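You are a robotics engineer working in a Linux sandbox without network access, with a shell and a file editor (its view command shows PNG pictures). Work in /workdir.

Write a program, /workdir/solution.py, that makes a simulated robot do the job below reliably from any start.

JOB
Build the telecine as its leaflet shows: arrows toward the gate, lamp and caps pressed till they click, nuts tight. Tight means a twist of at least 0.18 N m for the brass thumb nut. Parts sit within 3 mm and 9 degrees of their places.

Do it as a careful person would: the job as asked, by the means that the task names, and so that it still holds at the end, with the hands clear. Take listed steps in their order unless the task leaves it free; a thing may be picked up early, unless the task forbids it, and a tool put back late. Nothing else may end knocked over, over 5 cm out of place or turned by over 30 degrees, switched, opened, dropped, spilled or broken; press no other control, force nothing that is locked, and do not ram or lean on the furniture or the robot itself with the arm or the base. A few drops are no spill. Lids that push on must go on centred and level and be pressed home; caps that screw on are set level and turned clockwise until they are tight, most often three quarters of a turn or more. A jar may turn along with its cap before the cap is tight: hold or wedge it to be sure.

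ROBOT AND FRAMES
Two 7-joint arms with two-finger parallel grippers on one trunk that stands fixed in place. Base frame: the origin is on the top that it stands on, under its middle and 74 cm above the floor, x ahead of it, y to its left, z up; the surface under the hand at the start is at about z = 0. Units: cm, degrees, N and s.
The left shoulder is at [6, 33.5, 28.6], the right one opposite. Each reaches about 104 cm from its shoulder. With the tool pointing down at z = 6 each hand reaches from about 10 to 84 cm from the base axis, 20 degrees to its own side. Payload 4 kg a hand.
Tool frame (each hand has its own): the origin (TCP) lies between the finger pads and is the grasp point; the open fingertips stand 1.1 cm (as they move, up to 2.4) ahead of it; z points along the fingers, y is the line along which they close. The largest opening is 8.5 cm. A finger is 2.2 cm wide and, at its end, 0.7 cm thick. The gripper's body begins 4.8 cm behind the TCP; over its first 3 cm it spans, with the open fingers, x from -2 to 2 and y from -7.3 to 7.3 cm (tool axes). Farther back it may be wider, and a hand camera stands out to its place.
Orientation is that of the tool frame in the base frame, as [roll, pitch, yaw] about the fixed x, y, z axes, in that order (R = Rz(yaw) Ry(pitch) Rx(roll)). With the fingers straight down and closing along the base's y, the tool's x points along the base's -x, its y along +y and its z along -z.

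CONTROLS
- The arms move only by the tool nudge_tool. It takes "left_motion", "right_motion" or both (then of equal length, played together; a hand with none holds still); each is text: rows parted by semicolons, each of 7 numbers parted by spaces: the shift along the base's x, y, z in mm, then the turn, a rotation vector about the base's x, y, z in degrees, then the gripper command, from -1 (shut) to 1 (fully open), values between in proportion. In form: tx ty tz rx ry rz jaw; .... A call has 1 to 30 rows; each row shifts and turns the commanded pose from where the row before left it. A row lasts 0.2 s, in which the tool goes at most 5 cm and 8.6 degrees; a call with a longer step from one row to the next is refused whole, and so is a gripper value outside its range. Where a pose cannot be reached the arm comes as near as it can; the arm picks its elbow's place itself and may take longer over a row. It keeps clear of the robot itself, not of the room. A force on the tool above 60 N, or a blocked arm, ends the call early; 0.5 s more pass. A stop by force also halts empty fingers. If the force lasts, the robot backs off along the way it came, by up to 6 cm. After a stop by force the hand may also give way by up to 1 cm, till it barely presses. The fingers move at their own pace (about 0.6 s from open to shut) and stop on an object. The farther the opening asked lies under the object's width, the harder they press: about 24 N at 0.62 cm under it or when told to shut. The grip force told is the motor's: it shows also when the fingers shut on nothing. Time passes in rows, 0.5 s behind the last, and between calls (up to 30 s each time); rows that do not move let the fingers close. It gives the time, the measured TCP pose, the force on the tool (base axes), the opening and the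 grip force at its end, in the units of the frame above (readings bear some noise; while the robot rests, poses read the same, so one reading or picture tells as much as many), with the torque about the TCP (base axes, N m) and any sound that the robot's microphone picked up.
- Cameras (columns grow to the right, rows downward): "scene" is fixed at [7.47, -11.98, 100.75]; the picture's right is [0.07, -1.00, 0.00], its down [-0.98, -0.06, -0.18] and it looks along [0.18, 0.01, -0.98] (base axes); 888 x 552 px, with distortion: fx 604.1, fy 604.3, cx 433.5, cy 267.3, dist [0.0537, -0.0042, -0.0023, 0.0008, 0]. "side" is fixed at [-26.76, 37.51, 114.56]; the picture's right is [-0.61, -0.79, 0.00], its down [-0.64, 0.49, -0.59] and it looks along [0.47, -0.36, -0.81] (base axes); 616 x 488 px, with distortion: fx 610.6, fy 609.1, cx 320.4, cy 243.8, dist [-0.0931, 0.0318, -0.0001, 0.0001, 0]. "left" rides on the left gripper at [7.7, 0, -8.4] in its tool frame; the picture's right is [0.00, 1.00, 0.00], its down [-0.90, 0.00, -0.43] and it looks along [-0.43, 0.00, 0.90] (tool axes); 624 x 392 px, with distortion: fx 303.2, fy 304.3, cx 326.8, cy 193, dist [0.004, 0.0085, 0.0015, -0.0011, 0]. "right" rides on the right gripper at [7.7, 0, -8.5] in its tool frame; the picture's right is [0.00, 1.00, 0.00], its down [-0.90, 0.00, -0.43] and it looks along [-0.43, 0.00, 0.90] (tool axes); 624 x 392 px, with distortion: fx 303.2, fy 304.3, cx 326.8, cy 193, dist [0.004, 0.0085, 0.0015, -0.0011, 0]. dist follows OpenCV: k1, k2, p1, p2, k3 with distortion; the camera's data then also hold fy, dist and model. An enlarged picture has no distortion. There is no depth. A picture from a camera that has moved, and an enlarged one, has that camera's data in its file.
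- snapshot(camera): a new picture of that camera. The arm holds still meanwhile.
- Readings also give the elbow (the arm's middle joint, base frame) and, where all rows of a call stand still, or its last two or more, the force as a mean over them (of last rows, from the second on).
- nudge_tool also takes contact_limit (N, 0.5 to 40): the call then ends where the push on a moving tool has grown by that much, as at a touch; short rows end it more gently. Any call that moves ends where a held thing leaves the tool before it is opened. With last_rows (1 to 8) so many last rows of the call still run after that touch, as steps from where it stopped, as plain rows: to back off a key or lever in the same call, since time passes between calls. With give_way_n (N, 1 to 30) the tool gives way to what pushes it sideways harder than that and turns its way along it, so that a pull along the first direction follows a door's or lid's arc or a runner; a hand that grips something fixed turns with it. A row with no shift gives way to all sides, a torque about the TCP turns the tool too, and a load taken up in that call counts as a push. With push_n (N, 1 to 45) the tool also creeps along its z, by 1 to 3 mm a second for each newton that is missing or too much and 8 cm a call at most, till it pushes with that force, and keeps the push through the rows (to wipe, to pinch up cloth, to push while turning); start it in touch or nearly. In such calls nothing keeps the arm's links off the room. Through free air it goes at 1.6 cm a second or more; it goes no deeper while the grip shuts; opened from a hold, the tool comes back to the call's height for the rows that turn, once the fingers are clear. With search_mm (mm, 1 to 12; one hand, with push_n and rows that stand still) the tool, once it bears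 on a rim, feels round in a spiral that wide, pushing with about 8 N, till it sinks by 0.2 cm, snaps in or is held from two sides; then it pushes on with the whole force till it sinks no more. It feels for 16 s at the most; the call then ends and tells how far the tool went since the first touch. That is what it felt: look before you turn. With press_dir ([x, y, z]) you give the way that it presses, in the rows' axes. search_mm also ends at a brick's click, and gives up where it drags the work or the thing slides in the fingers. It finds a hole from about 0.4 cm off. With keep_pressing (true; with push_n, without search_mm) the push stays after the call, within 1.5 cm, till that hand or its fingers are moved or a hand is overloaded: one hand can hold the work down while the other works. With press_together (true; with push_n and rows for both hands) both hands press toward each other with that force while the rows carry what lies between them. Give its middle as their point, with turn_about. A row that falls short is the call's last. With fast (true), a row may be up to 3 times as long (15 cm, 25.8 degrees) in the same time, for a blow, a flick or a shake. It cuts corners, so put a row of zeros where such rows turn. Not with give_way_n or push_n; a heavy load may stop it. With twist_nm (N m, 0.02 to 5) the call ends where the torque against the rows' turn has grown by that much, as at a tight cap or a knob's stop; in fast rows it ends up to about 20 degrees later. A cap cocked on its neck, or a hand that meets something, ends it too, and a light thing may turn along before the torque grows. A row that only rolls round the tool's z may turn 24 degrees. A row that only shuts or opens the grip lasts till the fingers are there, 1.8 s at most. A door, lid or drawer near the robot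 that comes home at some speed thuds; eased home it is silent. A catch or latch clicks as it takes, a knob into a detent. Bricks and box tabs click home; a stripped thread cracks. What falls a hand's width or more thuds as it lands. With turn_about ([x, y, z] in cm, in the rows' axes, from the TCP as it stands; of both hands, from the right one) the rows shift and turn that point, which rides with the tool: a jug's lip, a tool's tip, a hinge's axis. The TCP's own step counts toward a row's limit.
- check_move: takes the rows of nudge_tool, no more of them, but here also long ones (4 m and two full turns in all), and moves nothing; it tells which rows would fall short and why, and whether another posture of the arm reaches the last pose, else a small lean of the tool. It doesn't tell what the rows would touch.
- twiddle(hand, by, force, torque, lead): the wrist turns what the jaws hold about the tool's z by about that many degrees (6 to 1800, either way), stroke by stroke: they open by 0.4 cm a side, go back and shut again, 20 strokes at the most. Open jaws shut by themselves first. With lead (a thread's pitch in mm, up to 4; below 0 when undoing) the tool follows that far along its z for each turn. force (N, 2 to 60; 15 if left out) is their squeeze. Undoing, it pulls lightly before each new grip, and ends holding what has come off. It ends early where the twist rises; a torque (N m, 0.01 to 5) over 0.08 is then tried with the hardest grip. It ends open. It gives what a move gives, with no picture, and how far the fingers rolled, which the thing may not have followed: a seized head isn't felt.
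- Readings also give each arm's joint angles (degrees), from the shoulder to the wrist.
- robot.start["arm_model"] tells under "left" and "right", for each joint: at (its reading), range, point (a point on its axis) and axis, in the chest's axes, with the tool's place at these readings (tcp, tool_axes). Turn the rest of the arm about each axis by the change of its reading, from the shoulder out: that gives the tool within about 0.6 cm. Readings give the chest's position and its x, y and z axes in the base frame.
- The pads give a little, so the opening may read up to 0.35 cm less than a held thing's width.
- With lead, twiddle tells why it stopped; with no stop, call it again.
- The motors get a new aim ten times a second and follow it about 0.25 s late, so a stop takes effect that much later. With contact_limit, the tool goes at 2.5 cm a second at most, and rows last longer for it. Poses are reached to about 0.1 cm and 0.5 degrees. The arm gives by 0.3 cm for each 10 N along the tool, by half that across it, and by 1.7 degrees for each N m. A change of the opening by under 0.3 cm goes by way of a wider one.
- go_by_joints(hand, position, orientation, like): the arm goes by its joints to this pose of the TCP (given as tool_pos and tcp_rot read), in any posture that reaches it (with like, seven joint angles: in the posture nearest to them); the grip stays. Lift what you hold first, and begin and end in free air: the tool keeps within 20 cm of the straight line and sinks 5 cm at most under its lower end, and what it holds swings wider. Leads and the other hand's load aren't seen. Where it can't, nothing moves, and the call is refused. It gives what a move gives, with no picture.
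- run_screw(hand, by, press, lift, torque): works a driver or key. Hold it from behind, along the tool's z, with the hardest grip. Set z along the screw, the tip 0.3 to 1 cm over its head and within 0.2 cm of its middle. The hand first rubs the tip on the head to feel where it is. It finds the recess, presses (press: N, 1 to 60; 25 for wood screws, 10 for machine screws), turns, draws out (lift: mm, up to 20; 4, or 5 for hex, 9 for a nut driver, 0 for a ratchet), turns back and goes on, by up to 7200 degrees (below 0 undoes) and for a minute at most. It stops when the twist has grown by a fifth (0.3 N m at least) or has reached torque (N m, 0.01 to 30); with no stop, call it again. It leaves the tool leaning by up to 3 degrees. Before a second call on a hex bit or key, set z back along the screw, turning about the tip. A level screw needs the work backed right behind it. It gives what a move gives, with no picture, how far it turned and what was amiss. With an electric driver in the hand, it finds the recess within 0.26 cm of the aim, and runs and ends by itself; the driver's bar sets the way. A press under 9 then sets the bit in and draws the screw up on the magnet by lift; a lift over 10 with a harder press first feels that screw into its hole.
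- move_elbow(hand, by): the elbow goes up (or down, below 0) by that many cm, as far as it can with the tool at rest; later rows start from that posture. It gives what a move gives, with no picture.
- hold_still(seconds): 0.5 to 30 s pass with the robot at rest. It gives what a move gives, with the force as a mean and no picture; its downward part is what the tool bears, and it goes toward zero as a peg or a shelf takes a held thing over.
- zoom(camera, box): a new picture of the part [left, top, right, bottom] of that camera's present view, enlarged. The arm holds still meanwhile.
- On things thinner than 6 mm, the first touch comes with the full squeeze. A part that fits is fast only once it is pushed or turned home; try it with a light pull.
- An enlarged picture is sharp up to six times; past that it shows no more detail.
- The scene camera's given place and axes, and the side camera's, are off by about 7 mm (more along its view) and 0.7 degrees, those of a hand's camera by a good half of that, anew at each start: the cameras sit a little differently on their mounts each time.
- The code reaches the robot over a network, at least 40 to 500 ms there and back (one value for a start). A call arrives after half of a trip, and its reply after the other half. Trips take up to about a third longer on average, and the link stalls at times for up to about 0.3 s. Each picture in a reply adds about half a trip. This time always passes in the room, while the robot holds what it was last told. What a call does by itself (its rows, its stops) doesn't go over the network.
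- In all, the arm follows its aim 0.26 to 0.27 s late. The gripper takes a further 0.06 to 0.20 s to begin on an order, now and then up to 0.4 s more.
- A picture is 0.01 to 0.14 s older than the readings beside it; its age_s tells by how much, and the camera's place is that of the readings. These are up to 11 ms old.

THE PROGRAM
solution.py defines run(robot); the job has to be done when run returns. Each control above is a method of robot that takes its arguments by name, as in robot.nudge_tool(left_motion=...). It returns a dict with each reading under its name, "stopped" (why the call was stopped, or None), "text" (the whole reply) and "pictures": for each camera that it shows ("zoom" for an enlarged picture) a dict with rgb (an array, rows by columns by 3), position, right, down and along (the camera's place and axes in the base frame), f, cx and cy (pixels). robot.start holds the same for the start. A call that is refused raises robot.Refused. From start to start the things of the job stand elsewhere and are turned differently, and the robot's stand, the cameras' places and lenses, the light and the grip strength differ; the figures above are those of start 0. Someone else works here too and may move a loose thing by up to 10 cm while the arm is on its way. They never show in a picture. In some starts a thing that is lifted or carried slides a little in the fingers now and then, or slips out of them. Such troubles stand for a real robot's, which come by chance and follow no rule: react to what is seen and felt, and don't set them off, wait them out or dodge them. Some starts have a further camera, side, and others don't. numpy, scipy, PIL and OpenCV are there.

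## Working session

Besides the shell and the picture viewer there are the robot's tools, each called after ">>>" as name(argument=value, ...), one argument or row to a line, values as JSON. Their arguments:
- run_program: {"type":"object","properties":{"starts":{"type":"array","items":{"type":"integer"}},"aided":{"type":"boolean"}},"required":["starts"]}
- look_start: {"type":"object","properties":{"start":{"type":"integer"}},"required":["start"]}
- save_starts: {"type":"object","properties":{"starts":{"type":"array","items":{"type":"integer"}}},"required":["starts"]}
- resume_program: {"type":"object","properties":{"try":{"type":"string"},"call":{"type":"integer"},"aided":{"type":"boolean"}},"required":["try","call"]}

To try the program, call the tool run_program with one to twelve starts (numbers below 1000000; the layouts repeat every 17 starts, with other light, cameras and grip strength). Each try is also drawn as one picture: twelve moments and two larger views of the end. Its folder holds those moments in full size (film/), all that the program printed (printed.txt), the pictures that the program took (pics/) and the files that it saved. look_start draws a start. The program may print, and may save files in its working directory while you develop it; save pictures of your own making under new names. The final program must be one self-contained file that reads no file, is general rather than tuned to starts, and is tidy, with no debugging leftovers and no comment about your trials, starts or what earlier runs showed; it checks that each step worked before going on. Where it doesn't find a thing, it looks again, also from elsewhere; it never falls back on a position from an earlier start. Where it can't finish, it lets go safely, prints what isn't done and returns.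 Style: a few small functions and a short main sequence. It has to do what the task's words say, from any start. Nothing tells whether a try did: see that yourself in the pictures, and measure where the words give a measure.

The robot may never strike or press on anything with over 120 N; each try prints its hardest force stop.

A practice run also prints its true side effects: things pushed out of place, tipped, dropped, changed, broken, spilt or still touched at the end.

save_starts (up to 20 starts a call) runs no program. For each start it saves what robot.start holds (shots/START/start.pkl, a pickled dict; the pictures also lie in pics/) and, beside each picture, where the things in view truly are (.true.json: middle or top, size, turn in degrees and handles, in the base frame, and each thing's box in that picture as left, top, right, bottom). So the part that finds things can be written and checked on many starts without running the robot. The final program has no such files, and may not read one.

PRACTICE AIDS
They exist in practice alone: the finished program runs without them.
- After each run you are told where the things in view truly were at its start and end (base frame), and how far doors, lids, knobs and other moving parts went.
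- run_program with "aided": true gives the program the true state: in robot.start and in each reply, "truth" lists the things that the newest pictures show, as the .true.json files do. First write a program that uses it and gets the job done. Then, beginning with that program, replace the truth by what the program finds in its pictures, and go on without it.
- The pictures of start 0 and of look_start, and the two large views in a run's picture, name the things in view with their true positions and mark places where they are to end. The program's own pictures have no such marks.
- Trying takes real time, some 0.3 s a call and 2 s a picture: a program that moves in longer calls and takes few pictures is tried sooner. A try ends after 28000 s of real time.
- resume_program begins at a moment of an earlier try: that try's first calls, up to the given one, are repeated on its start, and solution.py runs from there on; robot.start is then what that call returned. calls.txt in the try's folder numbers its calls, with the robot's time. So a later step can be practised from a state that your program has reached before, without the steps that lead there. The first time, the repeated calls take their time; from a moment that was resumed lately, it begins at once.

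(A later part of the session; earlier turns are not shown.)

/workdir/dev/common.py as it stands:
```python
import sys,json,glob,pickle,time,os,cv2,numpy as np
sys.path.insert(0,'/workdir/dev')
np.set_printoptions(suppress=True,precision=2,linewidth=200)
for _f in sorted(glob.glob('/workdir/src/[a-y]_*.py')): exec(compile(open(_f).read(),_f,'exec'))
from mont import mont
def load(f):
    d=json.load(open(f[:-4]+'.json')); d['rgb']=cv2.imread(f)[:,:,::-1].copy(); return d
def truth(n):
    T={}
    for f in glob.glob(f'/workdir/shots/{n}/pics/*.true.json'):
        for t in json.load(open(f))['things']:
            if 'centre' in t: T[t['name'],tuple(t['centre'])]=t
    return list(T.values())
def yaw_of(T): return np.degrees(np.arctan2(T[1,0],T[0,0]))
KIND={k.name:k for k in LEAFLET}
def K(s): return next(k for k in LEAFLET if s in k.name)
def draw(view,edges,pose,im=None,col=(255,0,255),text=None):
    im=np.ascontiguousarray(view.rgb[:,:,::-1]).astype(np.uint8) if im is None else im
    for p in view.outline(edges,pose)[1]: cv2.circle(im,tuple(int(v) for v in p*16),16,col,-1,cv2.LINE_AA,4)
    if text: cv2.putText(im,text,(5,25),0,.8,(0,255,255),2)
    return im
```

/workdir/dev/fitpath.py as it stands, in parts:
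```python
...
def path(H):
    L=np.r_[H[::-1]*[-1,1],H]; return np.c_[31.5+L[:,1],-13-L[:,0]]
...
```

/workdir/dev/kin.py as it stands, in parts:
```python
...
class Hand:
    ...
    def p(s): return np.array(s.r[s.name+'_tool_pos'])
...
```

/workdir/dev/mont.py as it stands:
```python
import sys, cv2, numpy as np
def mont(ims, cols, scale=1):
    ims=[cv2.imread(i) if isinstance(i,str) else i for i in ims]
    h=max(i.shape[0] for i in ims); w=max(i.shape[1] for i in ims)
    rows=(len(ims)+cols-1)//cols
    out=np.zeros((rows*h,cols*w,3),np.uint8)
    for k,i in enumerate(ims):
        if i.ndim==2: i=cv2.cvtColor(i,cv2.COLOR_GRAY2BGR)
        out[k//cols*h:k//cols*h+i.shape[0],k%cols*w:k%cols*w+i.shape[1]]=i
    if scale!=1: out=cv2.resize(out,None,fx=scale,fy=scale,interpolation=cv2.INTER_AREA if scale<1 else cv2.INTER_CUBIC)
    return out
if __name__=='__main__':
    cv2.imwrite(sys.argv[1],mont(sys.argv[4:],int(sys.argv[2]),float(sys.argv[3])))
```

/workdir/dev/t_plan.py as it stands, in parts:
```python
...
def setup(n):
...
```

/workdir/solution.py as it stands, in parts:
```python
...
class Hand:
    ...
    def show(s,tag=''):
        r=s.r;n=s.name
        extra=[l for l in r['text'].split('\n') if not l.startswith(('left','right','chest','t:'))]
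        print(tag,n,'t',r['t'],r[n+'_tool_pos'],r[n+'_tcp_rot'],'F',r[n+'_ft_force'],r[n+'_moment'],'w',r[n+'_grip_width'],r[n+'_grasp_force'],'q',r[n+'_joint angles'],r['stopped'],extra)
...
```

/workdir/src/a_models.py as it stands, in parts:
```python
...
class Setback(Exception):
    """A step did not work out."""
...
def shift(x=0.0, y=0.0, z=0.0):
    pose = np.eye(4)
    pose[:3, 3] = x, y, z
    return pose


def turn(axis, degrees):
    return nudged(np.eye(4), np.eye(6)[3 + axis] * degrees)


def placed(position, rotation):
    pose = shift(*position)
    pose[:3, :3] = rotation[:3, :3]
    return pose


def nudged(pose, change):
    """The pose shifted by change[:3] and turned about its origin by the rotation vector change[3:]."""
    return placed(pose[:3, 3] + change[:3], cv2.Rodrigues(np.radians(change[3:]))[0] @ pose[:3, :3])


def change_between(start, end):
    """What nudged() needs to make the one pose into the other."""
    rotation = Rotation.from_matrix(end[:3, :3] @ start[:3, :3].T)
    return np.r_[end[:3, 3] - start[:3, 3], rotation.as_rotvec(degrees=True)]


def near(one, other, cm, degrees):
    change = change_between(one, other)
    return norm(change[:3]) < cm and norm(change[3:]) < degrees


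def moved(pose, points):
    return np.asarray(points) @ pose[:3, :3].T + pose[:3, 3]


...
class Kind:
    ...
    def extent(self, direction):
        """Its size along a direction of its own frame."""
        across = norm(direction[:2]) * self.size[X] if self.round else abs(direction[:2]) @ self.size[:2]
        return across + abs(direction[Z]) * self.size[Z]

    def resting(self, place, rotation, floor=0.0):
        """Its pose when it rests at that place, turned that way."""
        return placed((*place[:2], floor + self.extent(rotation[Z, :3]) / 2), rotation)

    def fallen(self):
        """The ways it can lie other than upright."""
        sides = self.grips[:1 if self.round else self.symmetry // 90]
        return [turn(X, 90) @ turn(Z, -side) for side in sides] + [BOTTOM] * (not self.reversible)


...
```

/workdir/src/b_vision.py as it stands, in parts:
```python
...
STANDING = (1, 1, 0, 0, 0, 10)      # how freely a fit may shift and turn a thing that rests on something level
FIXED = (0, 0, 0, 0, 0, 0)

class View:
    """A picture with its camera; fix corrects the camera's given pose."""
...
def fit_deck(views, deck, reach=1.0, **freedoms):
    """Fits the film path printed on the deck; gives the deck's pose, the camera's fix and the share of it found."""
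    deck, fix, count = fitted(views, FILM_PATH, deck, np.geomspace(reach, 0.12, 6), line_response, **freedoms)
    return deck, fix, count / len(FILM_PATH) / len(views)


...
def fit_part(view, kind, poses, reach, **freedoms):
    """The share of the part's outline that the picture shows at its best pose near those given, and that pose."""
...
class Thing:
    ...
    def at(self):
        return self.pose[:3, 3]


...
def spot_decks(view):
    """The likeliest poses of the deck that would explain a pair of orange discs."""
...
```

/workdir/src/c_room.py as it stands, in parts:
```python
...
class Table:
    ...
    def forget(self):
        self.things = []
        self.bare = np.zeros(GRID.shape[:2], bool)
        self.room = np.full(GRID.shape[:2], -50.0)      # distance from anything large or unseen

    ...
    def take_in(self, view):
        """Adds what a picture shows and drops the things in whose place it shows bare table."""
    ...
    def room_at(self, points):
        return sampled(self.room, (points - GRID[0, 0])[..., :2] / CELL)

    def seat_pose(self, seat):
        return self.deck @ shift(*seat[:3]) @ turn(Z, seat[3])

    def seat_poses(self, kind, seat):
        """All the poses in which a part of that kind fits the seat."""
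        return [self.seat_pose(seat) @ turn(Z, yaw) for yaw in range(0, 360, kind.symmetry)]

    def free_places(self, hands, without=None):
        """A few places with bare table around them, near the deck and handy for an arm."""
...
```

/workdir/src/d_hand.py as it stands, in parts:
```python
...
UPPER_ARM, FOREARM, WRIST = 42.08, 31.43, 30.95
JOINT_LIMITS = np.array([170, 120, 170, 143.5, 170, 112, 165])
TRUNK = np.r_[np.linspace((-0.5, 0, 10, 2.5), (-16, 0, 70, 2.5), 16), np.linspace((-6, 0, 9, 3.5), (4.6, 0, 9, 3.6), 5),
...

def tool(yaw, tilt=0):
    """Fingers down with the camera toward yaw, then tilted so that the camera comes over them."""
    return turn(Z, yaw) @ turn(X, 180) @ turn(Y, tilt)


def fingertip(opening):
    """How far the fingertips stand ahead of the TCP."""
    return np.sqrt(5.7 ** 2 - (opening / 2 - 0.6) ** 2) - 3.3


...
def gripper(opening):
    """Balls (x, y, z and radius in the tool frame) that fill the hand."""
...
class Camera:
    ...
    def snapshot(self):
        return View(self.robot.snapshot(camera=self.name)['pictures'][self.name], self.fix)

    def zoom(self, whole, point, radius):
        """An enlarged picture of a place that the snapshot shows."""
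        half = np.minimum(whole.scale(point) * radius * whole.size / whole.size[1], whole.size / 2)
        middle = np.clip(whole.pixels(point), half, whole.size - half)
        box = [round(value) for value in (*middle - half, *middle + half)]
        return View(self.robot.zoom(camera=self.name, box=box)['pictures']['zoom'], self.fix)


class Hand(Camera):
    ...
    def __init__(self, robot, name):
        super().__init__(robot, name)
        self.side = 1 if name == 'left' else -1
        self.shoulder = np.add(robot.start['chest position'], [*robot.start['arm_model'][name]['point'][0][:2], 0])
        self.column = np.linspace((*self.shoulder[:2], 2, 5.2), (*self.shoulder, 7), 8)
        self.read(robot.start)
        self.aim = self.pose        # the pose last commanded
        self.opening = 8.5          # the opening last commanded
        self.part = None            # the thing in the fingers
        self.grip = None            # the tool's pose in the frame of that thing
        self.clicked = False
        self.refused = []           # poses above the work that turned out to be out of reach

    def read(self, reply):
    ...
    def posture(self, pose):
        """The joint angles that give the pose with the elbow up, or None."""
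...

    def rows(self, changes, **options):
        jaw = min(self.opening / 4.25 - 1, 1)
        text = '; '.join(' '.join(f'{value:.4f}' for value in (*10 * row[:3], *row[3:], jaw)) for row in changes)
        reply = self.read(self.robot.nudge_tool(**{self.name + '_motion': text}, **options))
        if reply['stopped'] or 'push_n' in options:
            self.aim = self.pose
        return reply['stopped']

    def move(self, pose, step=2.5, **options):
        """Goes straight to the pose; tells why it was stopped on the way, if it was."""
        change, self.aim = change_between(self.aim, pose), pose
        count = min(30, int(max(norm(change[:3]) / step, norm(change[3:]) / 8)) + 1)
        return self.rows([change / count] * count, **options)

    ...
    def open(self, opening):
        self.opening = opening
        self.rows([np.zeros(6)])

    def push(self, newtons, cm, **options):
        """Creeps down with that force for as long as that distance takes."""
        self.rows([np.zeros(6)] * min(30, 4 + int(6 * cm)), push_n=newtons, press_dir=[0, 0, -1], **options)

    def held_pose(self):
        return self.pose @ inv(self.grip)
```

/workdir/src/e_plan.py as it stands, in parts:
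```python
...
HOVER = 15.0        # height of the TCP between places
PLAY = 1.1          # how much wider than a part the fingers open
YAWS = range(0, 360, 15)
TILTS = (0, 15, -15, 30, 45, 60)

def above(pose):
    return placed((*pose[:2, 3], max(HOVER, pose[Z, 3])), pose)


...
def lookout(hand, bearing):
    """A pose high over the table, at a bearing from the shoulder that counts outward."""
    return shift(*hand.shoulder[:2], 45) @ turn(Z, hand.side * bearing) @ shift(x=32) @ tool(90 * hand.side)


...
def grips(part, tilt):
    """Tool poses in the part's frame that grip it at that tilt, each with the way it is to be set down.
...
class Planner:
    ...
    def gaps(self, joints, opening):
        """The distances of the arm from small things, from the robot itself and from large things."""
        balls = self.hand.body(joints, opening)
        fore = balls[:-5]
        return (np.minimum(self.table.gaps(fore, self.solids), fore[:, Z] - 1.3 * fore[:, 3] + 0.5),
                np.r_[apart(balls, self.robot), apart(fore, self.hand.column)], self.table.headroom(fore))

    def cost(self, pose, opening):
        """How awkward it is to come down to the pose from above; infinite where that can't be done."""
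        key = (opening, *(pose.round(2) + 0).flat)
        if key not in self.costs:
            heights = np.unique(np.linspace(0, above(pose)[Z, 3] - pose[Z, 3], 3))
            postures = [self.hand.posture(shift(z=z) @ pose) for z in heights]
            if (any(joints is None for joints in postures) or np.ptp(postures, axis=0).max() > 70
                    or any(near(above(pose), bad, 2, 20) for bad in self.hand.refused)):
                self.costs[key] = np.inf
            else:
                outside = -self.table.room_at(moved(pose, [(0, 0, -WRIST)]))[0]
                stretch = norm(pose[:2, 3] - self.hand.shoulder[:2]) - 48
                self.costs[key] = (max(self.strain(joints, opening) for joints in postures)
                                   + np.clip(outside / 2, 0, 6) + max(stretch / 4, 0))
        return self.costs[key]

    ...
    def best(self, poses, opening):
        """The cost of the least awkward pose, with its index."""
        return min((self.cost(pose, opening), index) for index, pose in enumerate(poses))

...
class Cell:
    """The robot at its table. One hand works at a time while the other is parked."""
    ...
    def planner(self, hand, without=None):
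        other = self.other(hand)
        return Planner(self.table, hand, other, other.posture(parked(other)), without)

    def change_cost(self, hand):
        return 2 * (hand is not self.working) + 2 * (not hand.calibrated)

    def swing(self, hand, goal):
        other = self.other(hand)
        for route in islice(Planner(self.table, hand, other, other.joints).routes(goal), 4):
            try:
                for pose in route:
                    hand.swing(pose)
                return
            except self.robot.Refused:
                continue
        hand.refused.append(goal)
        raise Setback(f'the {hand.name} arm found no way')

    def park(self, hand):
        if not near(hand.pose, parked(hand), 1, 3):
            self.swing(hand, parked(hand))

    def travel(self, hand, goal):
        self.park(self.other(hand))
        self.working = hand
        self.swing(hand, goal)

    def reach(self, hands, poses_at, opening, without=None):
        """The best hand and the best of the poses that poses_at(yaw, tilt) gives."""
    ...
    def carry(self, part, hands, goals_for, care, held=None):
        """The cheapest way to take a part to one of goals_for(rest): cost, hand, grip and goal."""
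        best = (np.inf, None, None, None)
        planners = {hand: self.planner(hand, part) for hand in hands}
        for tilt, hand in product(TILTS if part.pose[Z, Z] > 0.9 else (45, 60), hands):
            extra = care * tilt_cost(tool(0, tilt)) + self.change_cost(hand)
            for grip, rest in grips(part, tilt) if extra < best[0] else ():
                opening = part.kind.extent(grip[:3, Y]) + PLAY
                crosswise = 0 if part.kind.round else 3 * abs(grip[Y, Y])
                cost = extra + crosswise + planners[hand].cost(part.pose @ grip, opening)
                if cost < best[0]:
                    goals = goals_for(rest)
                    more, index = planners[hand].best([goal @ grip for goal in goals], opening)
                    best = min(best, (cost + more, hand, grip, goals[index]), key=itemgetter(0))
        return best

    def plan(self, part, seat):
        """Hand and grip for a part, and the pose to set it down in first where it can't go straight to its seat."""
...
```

```bash
cd /workdir && cat > dev/t_why.py <<'EOF'
__name__='x'; exec(open('/workdir/dev/t_plan.py').read())
for n,xy in ((5,(8.5,-42.6)),(3,(5.9,-43.5)),(10,(9.1,-2.3))):
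    c=setup(n); p=min(c.table.things,key=lambda t:norm(t.at[:2]-xy)); h=c.hands[1]; P=c.planner(h,p); print(n,p.kind.name,c.table.room_at(p.at[None]))
    for tilt in (0,15,30,45,60,-15,-30,-45):
        L=[]
        for g,rest in grips(p,tilt):
            T=p.pose@g; qs=[h.posture(T),h.posture(above(T))]
            if qs[0] is None or qs[1] is None: continue
            G=np.min([[x.min() for x in P.gaps(q,p.kind.size[0]+PLAY)] for q in qs],0)
            L.append((min(G-[.1,.8,-1]),round(yaw_of(T)),G,qs[0].round(),P.cost(T,p.kind.size[0]+PLAY)))
        if L: print('  ',tilt,len(L),*max(L,key=itemgetter(0))[1:])
    print(list(c.table.free_places(c.hands,p)))
EOF
python3 dev/t_why.py
```

```text
5 orange cleaning roller [5.32]
   -30 5 -78 [1.16 3.15 4.61] [-77.  39.   0. 142.  -1.  29.   0.] 6.278054914675728
   -45 12 -108 [1.15 1.84 3.26] [-98.  49.   0. 131. -10.  45.  -0.] 6.918397700055571
[array([ 35. , -17.5,   0. ]), array([ 47., -13.,   0.]), array([ 24.5, -10. ,   0. ]), array([ 38., -55.,   0.])]
3 blue lamp block [5.5]
   -30 1 -84 [ 1.84  3.46 -8.3 ] [-87.  37.   0. 141.   2.  32.   0.] inf
   -45 2 -174 [  1.89   0.1  -10.9 ] [-151.   48.    0.  141.  -28.   37.    6.] inf
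[array([36.5,  5. ,  0. ]), array([20. , -8.5,  0. ]), array([36.5, 17. ,  0. ]), array([ 42.5, -38.5,   0. ])]
10 steel sprocket [3.64]
   0 11 -39 [ 0.9  -0.88  2.18] [  84.   33.    0.  132.   -0.   15. -123.] inf
   15 7 171 [0.98 0.13 0.17] [ 69.  34.   0. 131. -41.  23. 141.] inf
   30 4 171 [1.03 2.04 2.39] [ 56.  41.   0. 127. -49.  37. 161.] inf
   -15 9 -39 [0.98 1.26 2.16] [ 69.  33.   0. 139. -78.  15. -32.] inf
   -30 9 -9 [1.03 2.09 2.39] [ 56.  41.   0. 127. -49.  37. -19.] inf
   -45 9 21 [0.3  0.94 1.3 ] [ 58.  53.   0. 104. -28.  65. -15.] inf
[array([33.5, 14. ,  0. ]), array([45.5, 15.5,  0. ]), array([14. , -5.5,  0. ]), array([44., -4.,  0.])]
```

```bash
cd /workdir && python3 - <<'EOF'
s=open('src/e_plan.py').read()
s=s.replace("TILTS = (0, 15, -15, 30, 45, 60)","TILTS = (0, 10, -10, 20, -20, 30, -30, 40, -40, 50, -50, 60)")
s=s.replace("""    return placed((*pose[:2, 3], max(HOVER, pose[Z, 3])), pose)
""","""    \"\"\"Where the tool waits over a pose; a tilted one also draws back.\"\"\"
    rise = max(HOVER - pose[Z, 3], 0)
    return shift(*-0.6 * rise * pose[:2, Z], rise) @ pose
""")
s=s.replace("""            heights = np.unique(np.linspace(0, above(pose)[Z, 3] - pose[Z, 3], 3))
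            postures = [self.hand.posture(shift(z=z) @ pose) for z in heights]
""","""            postures = list(map(self.hand.posture, np.linspace(pose, above(pose), 4 if pose[Z, 3] < HOVER else 1)))
""")
s=s.replace("else (45, 60)","else (40, 50, 60)")
open('src/e_plan.py','w').write(s)
s=open('src/d_hand.py').read()
a=s.index("TRUNK = "); b=s.index("def tool(")
s=s[:a]+"""TRUNK = np.r_[np.linspace((-0.5, 0, 10, 2.5), (-16, 0, 70, 2.5), 16), [(0, 0, 2, 6.3), (-13, 0, 80, 13)],
              [(x, y, 9.5, 1.8) for x in range(-8, 7, 2) for y in (-1.5, 1.5)]]     # as balls: x, y, z, radius


"""+s[b:]
s=s.replace("112, 165]","112, 168]")
open('src/d_hand.py','w').write(s)
EOF
export OMP_NUM_THREADS=1 OPENBLAS_NUM_THREADS=1; python3 dev/t_plan.py 0 1 2 3 4 5 6 7 8 > /tmp/p1 2>&1 & python3 dev/t_plan.py 9 10 11 12 13 14 15 16 > /tmp/p2 2>&1; wait; cat /tmp/p1 /tmp/p2
```

```text
0 14s stee:L(11) stee:L(8) bras:L(4) bras:L(9) red:L(5) gree:R(11) blue:R(6) oran:R(5) oran:L-10(22) blac:L(5) blac:L(16) whit:L(7) whit:L(11)
1 12s stee:L(9) stee:L(7) bras:L(6) bras:L(6) red:L(3) gree:R(9) blue:R(7) oran:R(7) oran:R(4) blac:R-20(20) blac:L(9) whit:R(11) whit:L(11)++
2 15s stee:L(9) stee:L(10) bras:L(6) bras:L(8) red:L(7) gree:R(10) blue:L-10(19) oran:R-20(19) oran:R(6) blac:L(14) blac:L(10) whit:L(7) whit:L(10)
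3 14s stee:R(10) stee:R(6) bras:R-10(12) bras:R(8)+ red:R(8) gree:L20(34)+>[36.  5.]R(7) blue:FAIL[  5.9 -43.5] oran:R-10(12) oran:L(9) blac:R(9) blac:L(12) whit:R(10) whit:R(6)
4 26s stee:R(10) stee:R-10(17) bras:R(5) bras:R(9)+ red:R(6) gree:R-30(24)>[32.  0.]R(5) blue:R10(13) oran:R(6) oran:R-20(17) blac:R(7) blac:R-30(22)>[32.  0.]R(5) whit:L-10(21) whit:L(12)
5 41s stee:R-10(15) stee:R-30(23)>[ 35. -18.]R(7) bras:R(5) bras:R(7) red:R(4) gree:R(6) blue:R(4) oran:R-30(25)+>[36. -6.]R(4) oran:R-10(11) blac:R(8) blac:R-30(24)>[36. -6.]R(6) whit:R-30(26)>[36. -6.]R(6) whit:R-10(12)
6 14s stee:R(13)+ stee:R(7) bras:R(7) bras:R(8) red:R(7) gree:L(15)+ blue:R(7) oran:L-10(19) oran:L-10(22) blac:L(8) blac:L(10) whit:R(8) whit:R(8)
7 15s stee:R-10(16) stee:R(8) bras:L(9) bras:L(7) red:L(4) gree:L(12) blue:R(11) oran:L(16) oran:R(8) blac:R(7) blac:R(7) whit:L(11) whit:R(9)
8 14s stee:R(16)+ stee:R(10) bras:R(7) bras:L(9) red:L(6) gree:R(14) blue:R(5) oran:R(6) oran:L(15) blac:L(5) blac:L(5) whit:L(10) whit:L(6)
9 11s stee:R(10) stee:R(8) bras:R(9) bras:R(6) red:R(6) gree:R(6) blue:R(4) oran:L-10(17) oran:L(4) blac:R(7) blac:R(8) whit:R(11) whit:L(9)
10 21s stee:R-20(24)>[44. -4.]R(6) stee:R(6) bras:R(5) bras:L(9) red:L(7) gree:R(8) blue:R(6) oran:R-10(10) oran:R(7) blac:R(7) blac:R-50(43)+>[30. 10.]R(5) whit:R(7) whit:R(5)
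11 7s stee:L(9) stee:L-10(11) bras:L(6) bras:L(5) red:L(5) gree:L-10(15) blue:L(6) oran:L(7) oran:L(7) blac:L(8) blac:L(9) whit:L(11) whit:R(12)
12 8s stee:R-10(15) stee:R(5) bras:R-10(11) bras:R(5) red:R(6) gree:R(5) blue:R(9) oran:R-20(17) oran:R(8) blac:R-20(18) blac:R(7) whit:R(8) whit:R-20(16)
13 13s stee:R(9) stee:L(9) bras:L(6) bras:L(5) red:R(7) gree:R(5) blue:R(5) oran:R(9) oran:R(7) blac:R(6) blac:R(5) whit:R(10) whit:R(10)
14 13s stee:L(10) stee:R(13) bras:R(7) bras:R(10) red:R(5) gree:R(6) blue:L(12) oran:R(7) oran:L-10(19) blac:L(9) blac:L-10(16) whit:L(7) whit:L(9)
15 14s stee:L(10) stee:L(5) bras:L(5) bras:L-10(13) red:L(7) gree:L(13) blue:R(11) oran:L(11) oran:L(5) blac:R(10) blac:R(6) whit:R(7) whit:R(7)
16 15s stee:R(15) stee:R(6) bras:L(9) bras:L(6) red:L(8) gree:R(7) blue:L(9) oran:R(7) oran:L(8) blac:R(9) blac:R(5) whit:R(8) whit:R(8)
```

```bash
cd /workdir && cat > dev/t_why.py <<'EOF'
__name__='x'; exec(open('/workdir/dev/t_plan.py').read())
for n,xy in ((3,(5.9,-43.5)),):
    c=setup(n); p=min(c.table.things,key=lambda t:norm(t.at[:2]-xy)); h=c.hands[1]; P=c.planner(h,p); print(n,p.kind.name,c.table.room_at(p.at[None]),yaw_of(p.pose))
    print([(t.kind and t.kind.name,t.at) for t in c.table.things if norm(t.at-p.at)<22])
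    for tilt in (40,50,60,-40,-50,-60):
        for g,rest in grips(p,tilt):
            T=p.pose@g; qs=[h.posture(T),h.posture(above(T))]; o=p.kind.extent(g[:3,Y])+PLAY
            if qs[0] is None or qs[1] is None: continue
            G=[P.gaps(q,o) for q in qs]
            print(tilt,round(yaw_of(T)),[(round(x.min(),1),x.argmin()) for x in G[0]].__repr__().replace('np.float64','').replace('np.int64',''),moved(T,(0,0,-WRIST)),qs[0].round(),P.cost(T,o))
    print(len(gripper(3)),[c.table.room_at(np.array([(x,-50,0.)])) for x in (0,10,20,30,40)])
EOF
python3 dev/t_why.py; python3 - <<'EOF'
import cv2,sys
sys.path.insert(0,'/workdir/dev')
from mont import mont
import glob
fs=[f for n in (3,20,37) for f in glob.glob(f'/workdir/shots/{n}/pics/000_s*.png')]
cv2.imwrite('/workdir/view/a.png',mont(fs,3,.7))
EOF
```

```text
3 blue lamp block [5.5] 6.000000000000001
[('orange cleaning roller', array([ 24.5, -43.8,   1.2])), ('green lens block', array([ 18.8, -46.7,   1.6])), ('black roller cap', array([ 20.7, -29. ,   0.8])), ('blue lamp block', array([  5.9, -43.5,   1.6]))]
-40 -84 [((1.8), (25)), ((4.3), (67)), ((-13.7), (40))] [  8.09 -64.3   27.37] [-86.  44.   0. 132.   2.  44.   0.] inf
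-50 -174 [((1.8), (34)), ((1.4), (62)), ((-13.3), (40))] [-18.95 -46.11  23.46] [-152.   52.    0.  137.  -25.   42.    5.] inf
-50 -84 [((1.7), (34)), ((4.4), (67)), ((-18.7), (40))] [  8.51 -68.29  23.41] [-86.  52.   0. 124.   2.  54.   0.] inf
-50 6 [((1.4), (34)), ((0.2), (80)), ((1.5), (29))] [ 30.75 -40.89  23.46] [-18.  53.   0. 141.  30.  38.  -9.] inf
-60 -174 [((-0.6), (34)), ((1.7), (62)), ((-17.7), (40))] [-22.19 -46.45  18.81] [-155.   60.    0.  130.  -22.   51.    4.] inf
-60 -84 [((-0.7), (34)), ((4.5), (67)), ((-23.1), (40))] [  8.85 -71.53  18.77] [-86.  59.   0. 116.   2.  65.   0.] inf
-60 6 [((-0.6), (34)), ((0.4), (80)), ((1.5), (29))] [ 33.99 -40.55  18.81] [-15.  60.   0. 134.  25.  47.  -7.] inf
40 [array([0.]), array([0.5]), array([0.5]), array([0.5]), array([0.])]
```

View /workdir/view/a.png

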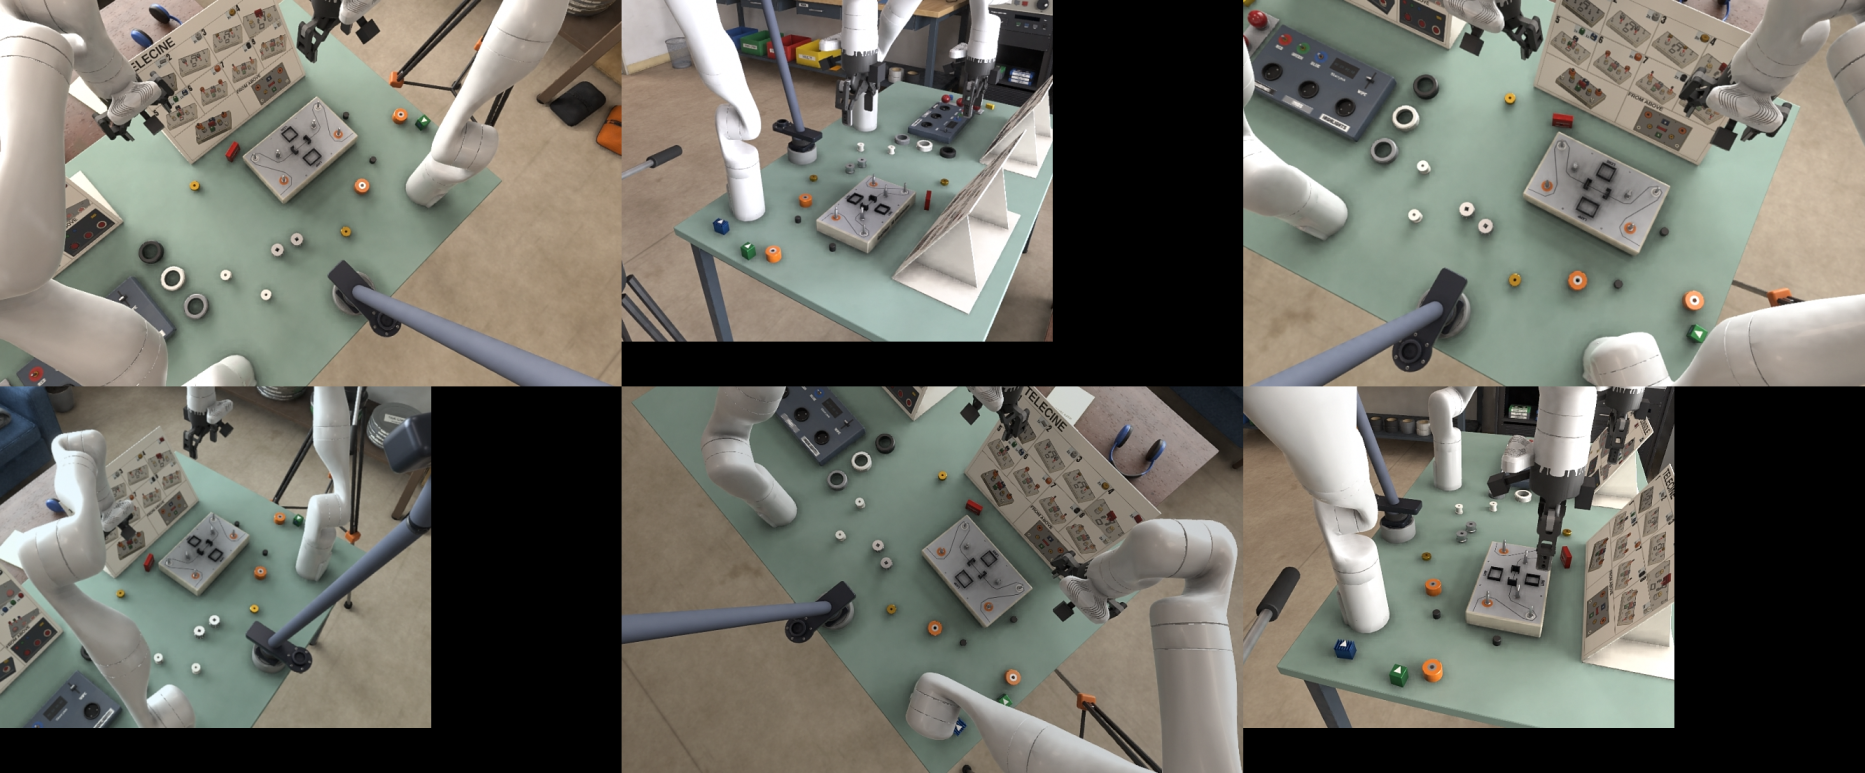

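```bash
cd /workdir && sed -i 's/        self.column = .*/        self.column = np.r_[[(*self.shoulder[:2], z, 4.8) for z in range(0, 24, 2)], [(*self.shoulder, 7)]]/' src/d_hand.py && cat > src/f_work.py <<'EOF'
# ---------------------------------------------------------------- looking

SURE = 0.5      # the share of an outline that has to be found


def look_around(cell):
    """Snapshots of the table from the scene camera and from ever new places of the hands, with their cameras."""
    yield cell.scene, cell.scene.snapshot()
    for bearing, hand in product((25, -15, 55, -50, 85), cell.hands[::-1]):
        try:
            cell.travel(hand, lookout(hand, bearing))
        except Setback:
            continue
        for camera in (hand, cell.scene):
            yield camera, camera.snapshot()


def find_deck(cell):
    for camera, view in look_around(cell):
        for guess in spot_decks(view):
            deck, _, share = fit_deck([camera.zoom(view, guess[:3, 3], 17)], guess, camera_freedom=(0, 0, 1, 0, 0, 0))
            if share > 0.35:
                cell.table.deck = deck
                cell.table.take_in(view)
                return
    raise Setback('the base of the telecine is not to be seen')


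def calibrate(cell, hand):
    """Finds how the hand's camera truly sits, and where the deck truly is, from views of the deck."""
    table, views = cell.table, []
    toward = np.degrees(np.arctan2(*(table.deck[:2, 3] - hand.shoulder[:2])[::-1]))
    planner = cell.planner(hand)
    for along, yaw in ((-7, -90), (7, -45), (-7, 0), (7, 45), (0, 90)):
        poses = [shift(*moved(table.deck, (along, 0, 20))) @ tool(toward + yaw + more, tilt)
                 for tilt in (0, 30, -30) for more in (0, 20, -20)]
        for pose in islice((pose for pose in poses if planner.cost(pose, 8.5) < np.inf), 1):
            cell.travel(hand, pose)
            views.append(hand.snapshot())
    shares = [fit_deck([view], table.deck, reach) for view in views[:2] for reach in (1.5, 3)]
    shares += [fit_deck([view], guess) for view in views for guess in spot_decks(view)[:1]]
    if len(views) < 3:
        hand.usable = False
        raise Setback(f'the {hand.name} hand cannot look at the deck')
    deck, fix, share = fit_deck(views, max(shares, key=itemgetter(2))[0], 1.6, camera_freedom=(0.5,) * 6)
    if share < 0.35:
        raise Setback('the deck is not where it was')
    table.deck, hand.fix, hand.calibrated = deck, hand.fix @ fix, True


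def calibrate_scene(cell):
    """Corrects the scene camera by the deck, and maps the table anew with it."""
    scene, table = cell.scene, cell.table
    view = scene.zoom(scene.snapshot(), table.deck[:3, 3], 18)
    for guess in spot_decks(view)[:1]:
        if near(guess, table.deck, 5, 5):
            rough = inv(view.pose) @ table.deck @ inv(guess) @ view.pose
            view.pose = view.pose @ rough
            scene.fix = rough @ fit_deck([view], table.deck, freedom=FIXED, camera_freedom=(0.7,) * 6)[1]
    table.forget()
    table.take_in(scene.snapshot())


def follow_deck(cell, view):
    """Measures the deck anew in a hand's picture."""
    deck, _, share = fit_deck([view], cell.table.deck, 0.6)
    if share < 0.15:
        raise Setback('the deck is not where it was')
    cell.table.deck = deck


def hover(cell, hand, pose):
    """Brings a hand over a pose and makes sure that it can come down to it."""
    if not hand.calibrated:
        calibrate(cell, hand)
    cell.travel(hand, above(pose))
    if not hand.can_reach(pose):
        hand.refused.append(above(pose))
        raise Setback(f'the {hand.name} hand does not reach down there')


def identify(view, thing):
    """Fits the parts of the thing's colour to a close picture, first standing, then fallen; tells if one fits."""
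    kinds = [kind for kind in LEAFLET if kind.colour == thing.colour]
    fits = []
    for standing in (True, False):
        for kind in kinds:
            for rest in [TOP] if standing else kind.fallen():
                yaws = np.arange(0, kind.symmetry if standing else 360, 7.5)
                share, pose = fit_part(view, kind, [kind.resting(thing.at, turn(Z, yaw) @ rest) for yaw in yaws], 1.5)
                fits.append((share + 0.05 * standing, pose, kind))
        share, pose, kind = max(fits, key=itemgetter(0))
        if share > (0.8 if standing else SURE):
            thing.pose, thing.kind = pose, kind
            return True
    return False


def find_part(cell, kind, seat):
    """A loose part of that kind, measured from close by."""
    table, views, tried = cell.table, look_around(cell), []

    def doubt(thing):
        looks = 3 * abs(thing.width - 0.2 - min(kind.size[:2])) + 3 * abs(np.log(thing.shade / kind.shade))
        return looks * (thing.kind is None) + norm(thing.at - table.seat_pose(seat)[:3, 3]) / 30

    for _, view in views:
        table.take_in(view)
        while likely := [thing for thing in table.things if thing.colour == kind.colour and thing.kind in (None, kind)
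                         and doubt(thing) < 7 and all(norm(thing.at - place) > 2.5 for place in tried)]:
            place = min(likely, key=doubt).at
            tried.append(place)
            thing = inspect(cell, kind.colour, place)
            if thing and thing.kind is kind:
                return thing
    raise Setback(f'no {kind.name} is to be seen')


def inspect(cell, colour, place):
    """Takes a close look at a place; gives the part of that colour that lies there, if any."""
    try:
        hand, pose = cell.reach(cell.hands, lambda yaw, tilt: above(shift(*place) @ tool(yaw, tilt)), 5)
    except Setback:
        return None
    hover(cell, hand, pose)
    hand.open(5)
    view = hand.snapshot()
    cell.table.take_in(view)
    there = [thing for thing in cell.table.things if thing.colour == colour and norm(thing.at - place) < 3]
    for thing in sorted(there, key=lambda thing: norm(thing.at - place))[:1]:
        if identify(hand.zoom(view, thing.at, 3.8), thing):
            return thing
    return None


def measure(hand, kind, pose, **freedoms):
    """The true pose of a part that should be at that pose under the hand, or None if it isn't there."""
    view = hand.zoom(hand.snapshot(), pose[:3, 3], 3.4)
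    turns = (0, 6, -6, 12, -12, 20, -20) if freedoms else (0,)
    poses = [nudged(pose, np.r_[0, 0, 0, angle * hand.pose[:3, Y]]) for angle in turns]
    share, found = fit_part(view, kind, poses, 1, **freedoms)
    return found if share > SURE - 0.1 else None


def check_grip(hand):
    """Measures how the part now sits in the fingers."""
    if hand.width < 0.8:
        raise Setback(f'the {hand.part.kind.name} has slipped out')
    found = measure(hand, hand.part.kind, hand.held_pose(), freedom=HELD, axes=hand.pose[:3, :3])
    if found is None:
        raise Setback(f'the {hand.part.kind.name} has shifted in the fingers')
    hand.grip = inv(found) @ hand.pose


# ---------------------------------------------------------------- handling

def pick_up(cell, hand, part, grip):
    kind, width = part.kind, part.kind.extent(grip[:3, Y])
    hover(cell, hand, part.pose @ grip)
    hand.open(width + PLAY)
    found = measure(hand, kind, part.pose)
    if found is None or not near(found, part.pose, 0.6, 10):
        part.kind = None
        raise Setback(f'the {kind.name} is not where it was')
    if hand.move(found @ grip, contact_limit=6):
        raise Setback(f'the fingers met something on their way to the {kind.name}')
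    hand.open(0)
    if abs(hand.width - width) > 0.45:
        hand.open(width + PLAY)
        raise Setback(f'the fingers missed the {kind.name}')
    held = inv(hand.pose) @ found
    held[Y, 3] = 0
    hand.part, hand.grip = part, inv(held)
    cell.table.things.remove(part)
    hand.move(above(hand.aim))


def let_go(hand):
    hand.open(hand.width + 0.8)
    hand.part = None
    hand.move(shift(z=2.5) @ hand.pose)
    hand.move(above(hand.aim))


def bring(cell, hand, goals):
    """Carries the held part over the handiest of those poses; gives its index."""
    cost, index = cell.planner(hand).best([goal @ hand.grip for goal in goals], round(hand.width + 0.8, 1))
    if cost == np.inf:
        raise Setback(f'the {hand.name} hand cannot set the {hand.part.kind.name} down as it holds it')
    hover(cell, hand, goals[index] @ hand.grip)
    return index


def put_down(cell, hand, goals):
    part, goal = hand.part, goals[bring(cell, hand, goals)]
    hand.move(shift(z=0.6) @ goal @ hand.grip, contact_limit=4)
    hand.push(3, 1.2)
    let_go(hand)
    cell.table.things.append(replace(part, pose=goal))


def insert(cell, hand, seat):
    """Sets the held part on its post or in its socket and lets go of it."""
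    table, kind = cell.table, hand.part.kind
    proud = {'screw': 0.8, 'click': 0.4}.get(kind.fastening, 0.2)

    def to_go():
        return hand.held_pose()[Z, 3] - seat[Z]

    for _ in range(2):
        index = bring(cell, hand, table.seat_poses(kind, seat))
        follow_deck(cell, hand.snapshot())
        entry = shift(z=kind.depth) @ table.seat_poses(kind, seat)[index]
        for height in (1.2, 0.5):
            check_grip(hand)
            if hand.move(shift(z=height) @ entry @ hand.grip, contact_limit=5):
                raise Setback(f'the {kind.name} met something on its way to its seat')
        hand.settle(shift(z=0.2) @ entry @ hand.grip)
        hand.clicked = False
        hand.push(7, to_go())
        if to_go() > proud:
            hand.push(8, 0, search_mm=3)
            hand.push(7, to_go())
        if to_go() > proud:
            hand.wiggle(7)
        if to_go() < proud:
            let_go(hand)
            return
        hand.move(shift(z=kind.depth + 1 - to_go()) @ hand.pose)
        hand.move(above(hand.aim))
    raise Setback(f'the {kind.name} does not go home')


def deliver(cell, kind, seat):
    """Fetches a part to its seat, setting it down on the way where it has to be turned or gripped anew."""
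    for _ in range(5):
        part = find_part(cell, kind, seat)
        hand, grip, stopover = cell.plan(part, seat)
        pick_up(cell, hand, part, grip)
        if stopover is None:
            return insert(cell, hand, seat)
        put_down(cell, hand, [stopover])
    raise Setback(f'found no good grip on the {kind.name}')


def press_home(cell, kind, seat):
    """Presses on a seated part with the shut fingertips till it has clicked."""
    clicked = cell.working.clicked
    top = cell.table.seat_pose(seat)[:3, 3] + (0, 0, kind.size[Z] / 2 + 0.8)
    hand, pose = cell.reach(cell.hands, lambda yaw, tilt: shift(*top) @ tool(yaw, tilt)
                            @ shift(np.sign(tilt), 0, -fingertip(0)), 0)
    hover(cell, hand, pose)
    hand.open(0)
    hand.clicked = clicked
    hand.move(pose, contact_limit=5)
    for newtons in (15, 35):
        hand.push(newtons, 1)
        if hand.clicked:
            break
    hand.move(above(hand.pose))
    hand.open(5)
    if not hand.clicked:
        raise Setback(f'the {kind.name} has not clicked')


def tighten(cell, kind, seat):
    """Turns a nut down its thread till the twist is well over what is asked."""
    for degrees, height in ((1800, 0.5), (720, 0.1), (720, 0.05)):
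        tip = cell.table.seat_pose(seat)[:3, 3] + (0, 0, height + kind.tip - kind.size[Z] / 2)
        hand, pose = cell.reach(cell.hands, lambda yaw, _: shift(*tip) @ tool(yaw) @ shift(z=-fingertip(kind.size[X])),
                                kind.size[X] + PLAY, seat)
        hover(cell, hand, pose)
        hand.open(kind.size[X] + PLAY)
        if hand.move(shift(z=0.3) @ pose, contact_limit=5):
            raise Setback(f'the fingers met something on their way to the {kind.name}')
        hand.settle(pose)
        tight = hand.twiddle(degrees, 0.25)
        hand.move(above(hand.pose))
        if tight:
            return
    raise Setback(f'the {kind.name} does not get tight')


def is_seated(cell, kind, seat):
    """Whether the hand over the seat sees the part in it."""
    pose = cell.table.seat_pose(seat)
    found = measure(cell.working, kind, pose)
    return found is not None and near(found, pose, 0.16, 8)


def recover(cell):
    """After a setback: puts down what is still held, lifts the hand and looks for the deck anew."""
    hand = cell.working
    if hand.part and hand.width < 0.8:
        hand.part = None
    hand.move(shift(z=min(3, max(HOVER - hand.pose[Z, 3], 0))) @ hand.pose)
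    hand.move(above(hand.aim))
    if hand.part:
        part = hand.part
        put_down(cell, hand, [part.kind.resting(place, turn(Z, yaw) @ part.pose)
                              for place in cell.table.free_places(cell.hands) for yaw in YAWS])


def install(cell, kind, seat):
    """Gets one part seated and fastened, and tries again after a setback."""
    seated = cell.table.seated
    for _ in range(8):
        try:
            if (kind, seat) not in seated:
                deliver(cell, kind, seat)
                seated.append((kind, seat))
            if kind.fastening:
                {'screw': tighten, 'click': press_home}[kind.fastening](cell, kind, seat)
            if is_seated(cell, kind, seat):
                return
            print('NOT SEATED?')
            return
        except Setback as setback:
            print(f'Trying again: {setback}.')
            recover(cell)
    raise Setback(f'the {kind.name} could not be fitted')


def get_ready(cell):
    """Finds the deck, calibrates on it and maps the table."""
    for name, picture in cell.robot.start['pictures'].items():
        cell.table.take_in(View(picture, np.eye(4)))
    for hand in sorted(cell.hands, key=lambda hand: -hand.side * hand.pose[Y, 3]):
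        cell.park(hand)
    find_deck(cell)
    hand = min(cell.hands, key=lambda hand: abs(norm(cell.table.deck[:2, 3] - hand.shoulder[:2]) - 40))
    calibrate(cell, hand)
    cell.park(hand)
    calibrate_scene(cell)


def run(robot):
    cell = Cell(robot)
    to_do = [(kind, seat) for kind in LEAFLET for seat in kind.seats]
    try:
        get_ready(cell)
        while to_do:
            install(cell, *to_do[0])
            to_do.pop(0)
        cell.park(cell.working)
        print('The telecine is built.')
    except Setback as setback:
        print(f'Stopped: {setback}. Not done: {", ".join(kind.name for kind, _ in to_do)}.')
EOF
python3 - <<'EOF'
s=open('/workdir/src/d_hand.py').read()
a=s.index("    def rows(self"); b=s.index("        if reply['stopped'] or")
s=s[:a]+'''    def motion(self, changes):
        jaw = min(self.opening / 4.25 - 1, 1)
        rows = (' '.join(f'{value:.4f}' for value in (*10 * row[:3], *row[3:], jaw)) for row in changes)
        return {self.name + '_motion': '; '.join(rows)}

    def can_reach(self, pose):
        reply = self.robot.check_move(**self.motion([change_between(self.aim, pose) / 6] * 6))
        return 'fall short' not in reply['text']

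    def rows(self, changes, **options):
        reply = self.read(self.robot.nudge_tool(**self.motion(changes), **options))
'''+s[b:]
s=s.replace('''    def swing(self''','''    def settle(self, pose):
        """Comes down on a pose again and again till it is met closely."""
        for _ in range(6):
            self.move(pose)
            if norm(self.pose[:2, 3] - pose[:2, 3]) < 0.05:
                return
            self.move(shift(z=0.15) @ pose)

    def swing(self''')
s=s.replace('''    def held_pose(self''','''    def wiggle(self, newtons):
        """Turns the held part to and fro about its axis while pushing it down."""
        self.rows([np.eye(6)[5] * step for step in [1.5] * 7 + [-1.5] * 14 + [1.5] * 7], push_n=newtons,
                  press_dir=[0, 0, -1], turn_about=(self.held_pose() - self.pose)[:3, 3].tolist())

    def twiddle(self, degrees, torque):
        """Screws down what is between the fingers; tells whether the twist has reached that torque."""
        reply = self.read(self.robot.twiddle(hand=self.name, by=degrees, lead=1, torque=torque))
        self.aim, self.opening = self.pose, self.width
        return 'torque asked' in reply['text']

    def held_pose(self''')
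s=s.replace("        self.clicked = False\n","        self.clicked = False\n        self.usable = True\n")
open('/workdir/src/d_hand.py','w').write(s)
s=open('/workdir/src/e_plan.py').read()
s=s.replace("2 * (not hand.calibrated)","2 * (not hand.calibrated) if hand.usable else np.inf")
open('/workdir/src/e_plan.py','w').write(s)
s=open('/workdir/src/b_vision.py').read()
s=s.replace("FIXED = (0,","HELD = (0.3, 0.1, 0.05, 0.5, 2, 2)      # the same for a thing between the fingers, in the tool's axes\nFIXED = (0,")
open('/workdir/src/b_vision.py','w').write(s)
EOF
cat > src/z_debug.py <<'EOF'


# ======== development tail
import time as _time, pickle as _pickle, os as _os, traceback as _tb, sys as _sys
np.set_printoptions(suppress=True, precision=2, linewidth=200)
_S = dict(t=0, n=0, k=0)
def _yaw(T): return round(float(np.degrees(np.arctan2(T[1, 0], T[0, 0]))), 1)
def _p(T): return None if T is None else f'{T[:3, 3]} y{_yaw(T)} t{np.degrees(np.arcsin(np.clip(T[2, 0], -1, 1))):.1f}'
def _log(*a): print(f"[{_S['n']} {_S['t']:.0f}]", *a, flush=True)
class _Robot:
    def __init__(s, r): s.r = r; s.start = r.start; s.Refused = r.Refused
    def __getattr__(s, name):
        def call(**k):
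            _S['n'] += 1
            try: r = getattr(s.r, name)(**k)
            except s.Refused as e:
                _log('  REFUSED', name, {a: np.round(b, 1) if isinstance(b, list) else b for a, b in k.items()}, e); raise
            _S['t'] = r.get('t') or _S['t']
            h = k.get('hand') or next((x for x in ('left', 'right') if x + '_motion' in k), None)
            if name == 'check_move':
                if 'every row' not in r['text']: _log('  CHECK', r['text'])
            elif h:
                extra = [l for l in r['text'].split('\n') if not l.startswith(('left_', 'right_', 'chest', 't:', 'left joints', 'right joints'))]
                fr = [f.name for f in _tb.extract_stack()[:-1] if f.name not in ('rows', 'w', 'call')][-2:]
                _log('   .', h[0], '/'.join(fr), r[h + '_tool_pos'], r[h + '_tcp_rot'], 'F', r[h + '_ft_force'], 'w', r[h + '_grip_width'], r[h + '_grasp_force'],
                     'q' + str(np.round(r[h + '_joint angles'])) if name == 'go_by_joints' or r['stopped'] else '', *extra)
            return r
        return call
def _wrap(name, show, owner=None):
    f = getattr(owner, name) if owner else globals()[name]
    def w(*a, **k):
        r = f(*a, **k); show(r, *a, **k); return r
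    setattr(owner, name, w) if owner else globals().__setitem__(name, w)
def _fit(r, view, kind, poses, reach, **k):
    who = [f.name for f in _tb.extract_stack() if f.name not in ('w', '_fit', 'measure')][-1]
    with open('fits.pkl', 'ab') as f: _pickle.dump(dict(n=_S['n'], who=who, kind=kind.name, poses=np.array(poses), reach=reach, k=k, share=r[0], pose=r[1], cam=view.pose), f)
    c = change_between(poses[0], r[1]); A = k.get('axes', np.eye(3))
    _log('  fit', who, kind.name, f'{r[0]:.2f}', _p(r[1]), 'up', round(r[1][2, 2]), *(['d', np.r_[c[:3] @ A, c[3:] @ A]] if who != 'identify' else []))
_wrap('fit_part', _fit)
_wrap('fit_deck', lambda r, v, *a, **k: _log('  deck', len(v), _p(r[0]), f'{r[2]:.2f}', change_between(np.eye(4), r[1]) if 'camera_freedom' in k else ''))
_wrap('plan', lambda r, c, part, seat: _log(' PLAN', part.kind.name, r[0].name, _p(part.pose @ r[1]), '->', _p(r[2])), Cell)
_wrap('install', lambda r, c, kind, seat: _log('DONE', kind.name, seat))
_wrap('take_in', lambda r, t, v: _log('    things', *[f"{x.colour[:3]}{'!' if x.kind else ''}({x.at[0]:.0f},{x.at[1]:.0f},{x.width:.1f})" for x in t.things]), Table)
_run = run
def run(robot):
    t0 = _time.time()
    try: _run(_Robot(robot))
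    except Exception: _log('CRASH', _tb.format_exc())
    _log('END wall', round(_time.time() - t0), 'cpu', round(_time.process_time()))
EOF
cat > build.sh <<'EOF'
#!/bin/sh
cd /workdir
if [ "$1" = final ]; then cat src/[a-y]_*.py > solution.py; else cat src/[a-z]_*.py > solution.py; fi
python3 -c "import solution" && wc -l solution.py
EOF
chmod +x build.sh; ./build.sh; python3 dev/t_plan.py 3
```

```text
1261 solution.py
3 14s stee:R(10) stee:R(6) bras:R-10(12) bras:R(8)+ red:R(8) gree:L-40(34)++>[36.  5.]L(7) blue:FAIL[  5.9 -43.5] oran:R-10(15) oran:L(9) blac:R(9) blac:L(12) whit:R(10) whit:R(6)
```

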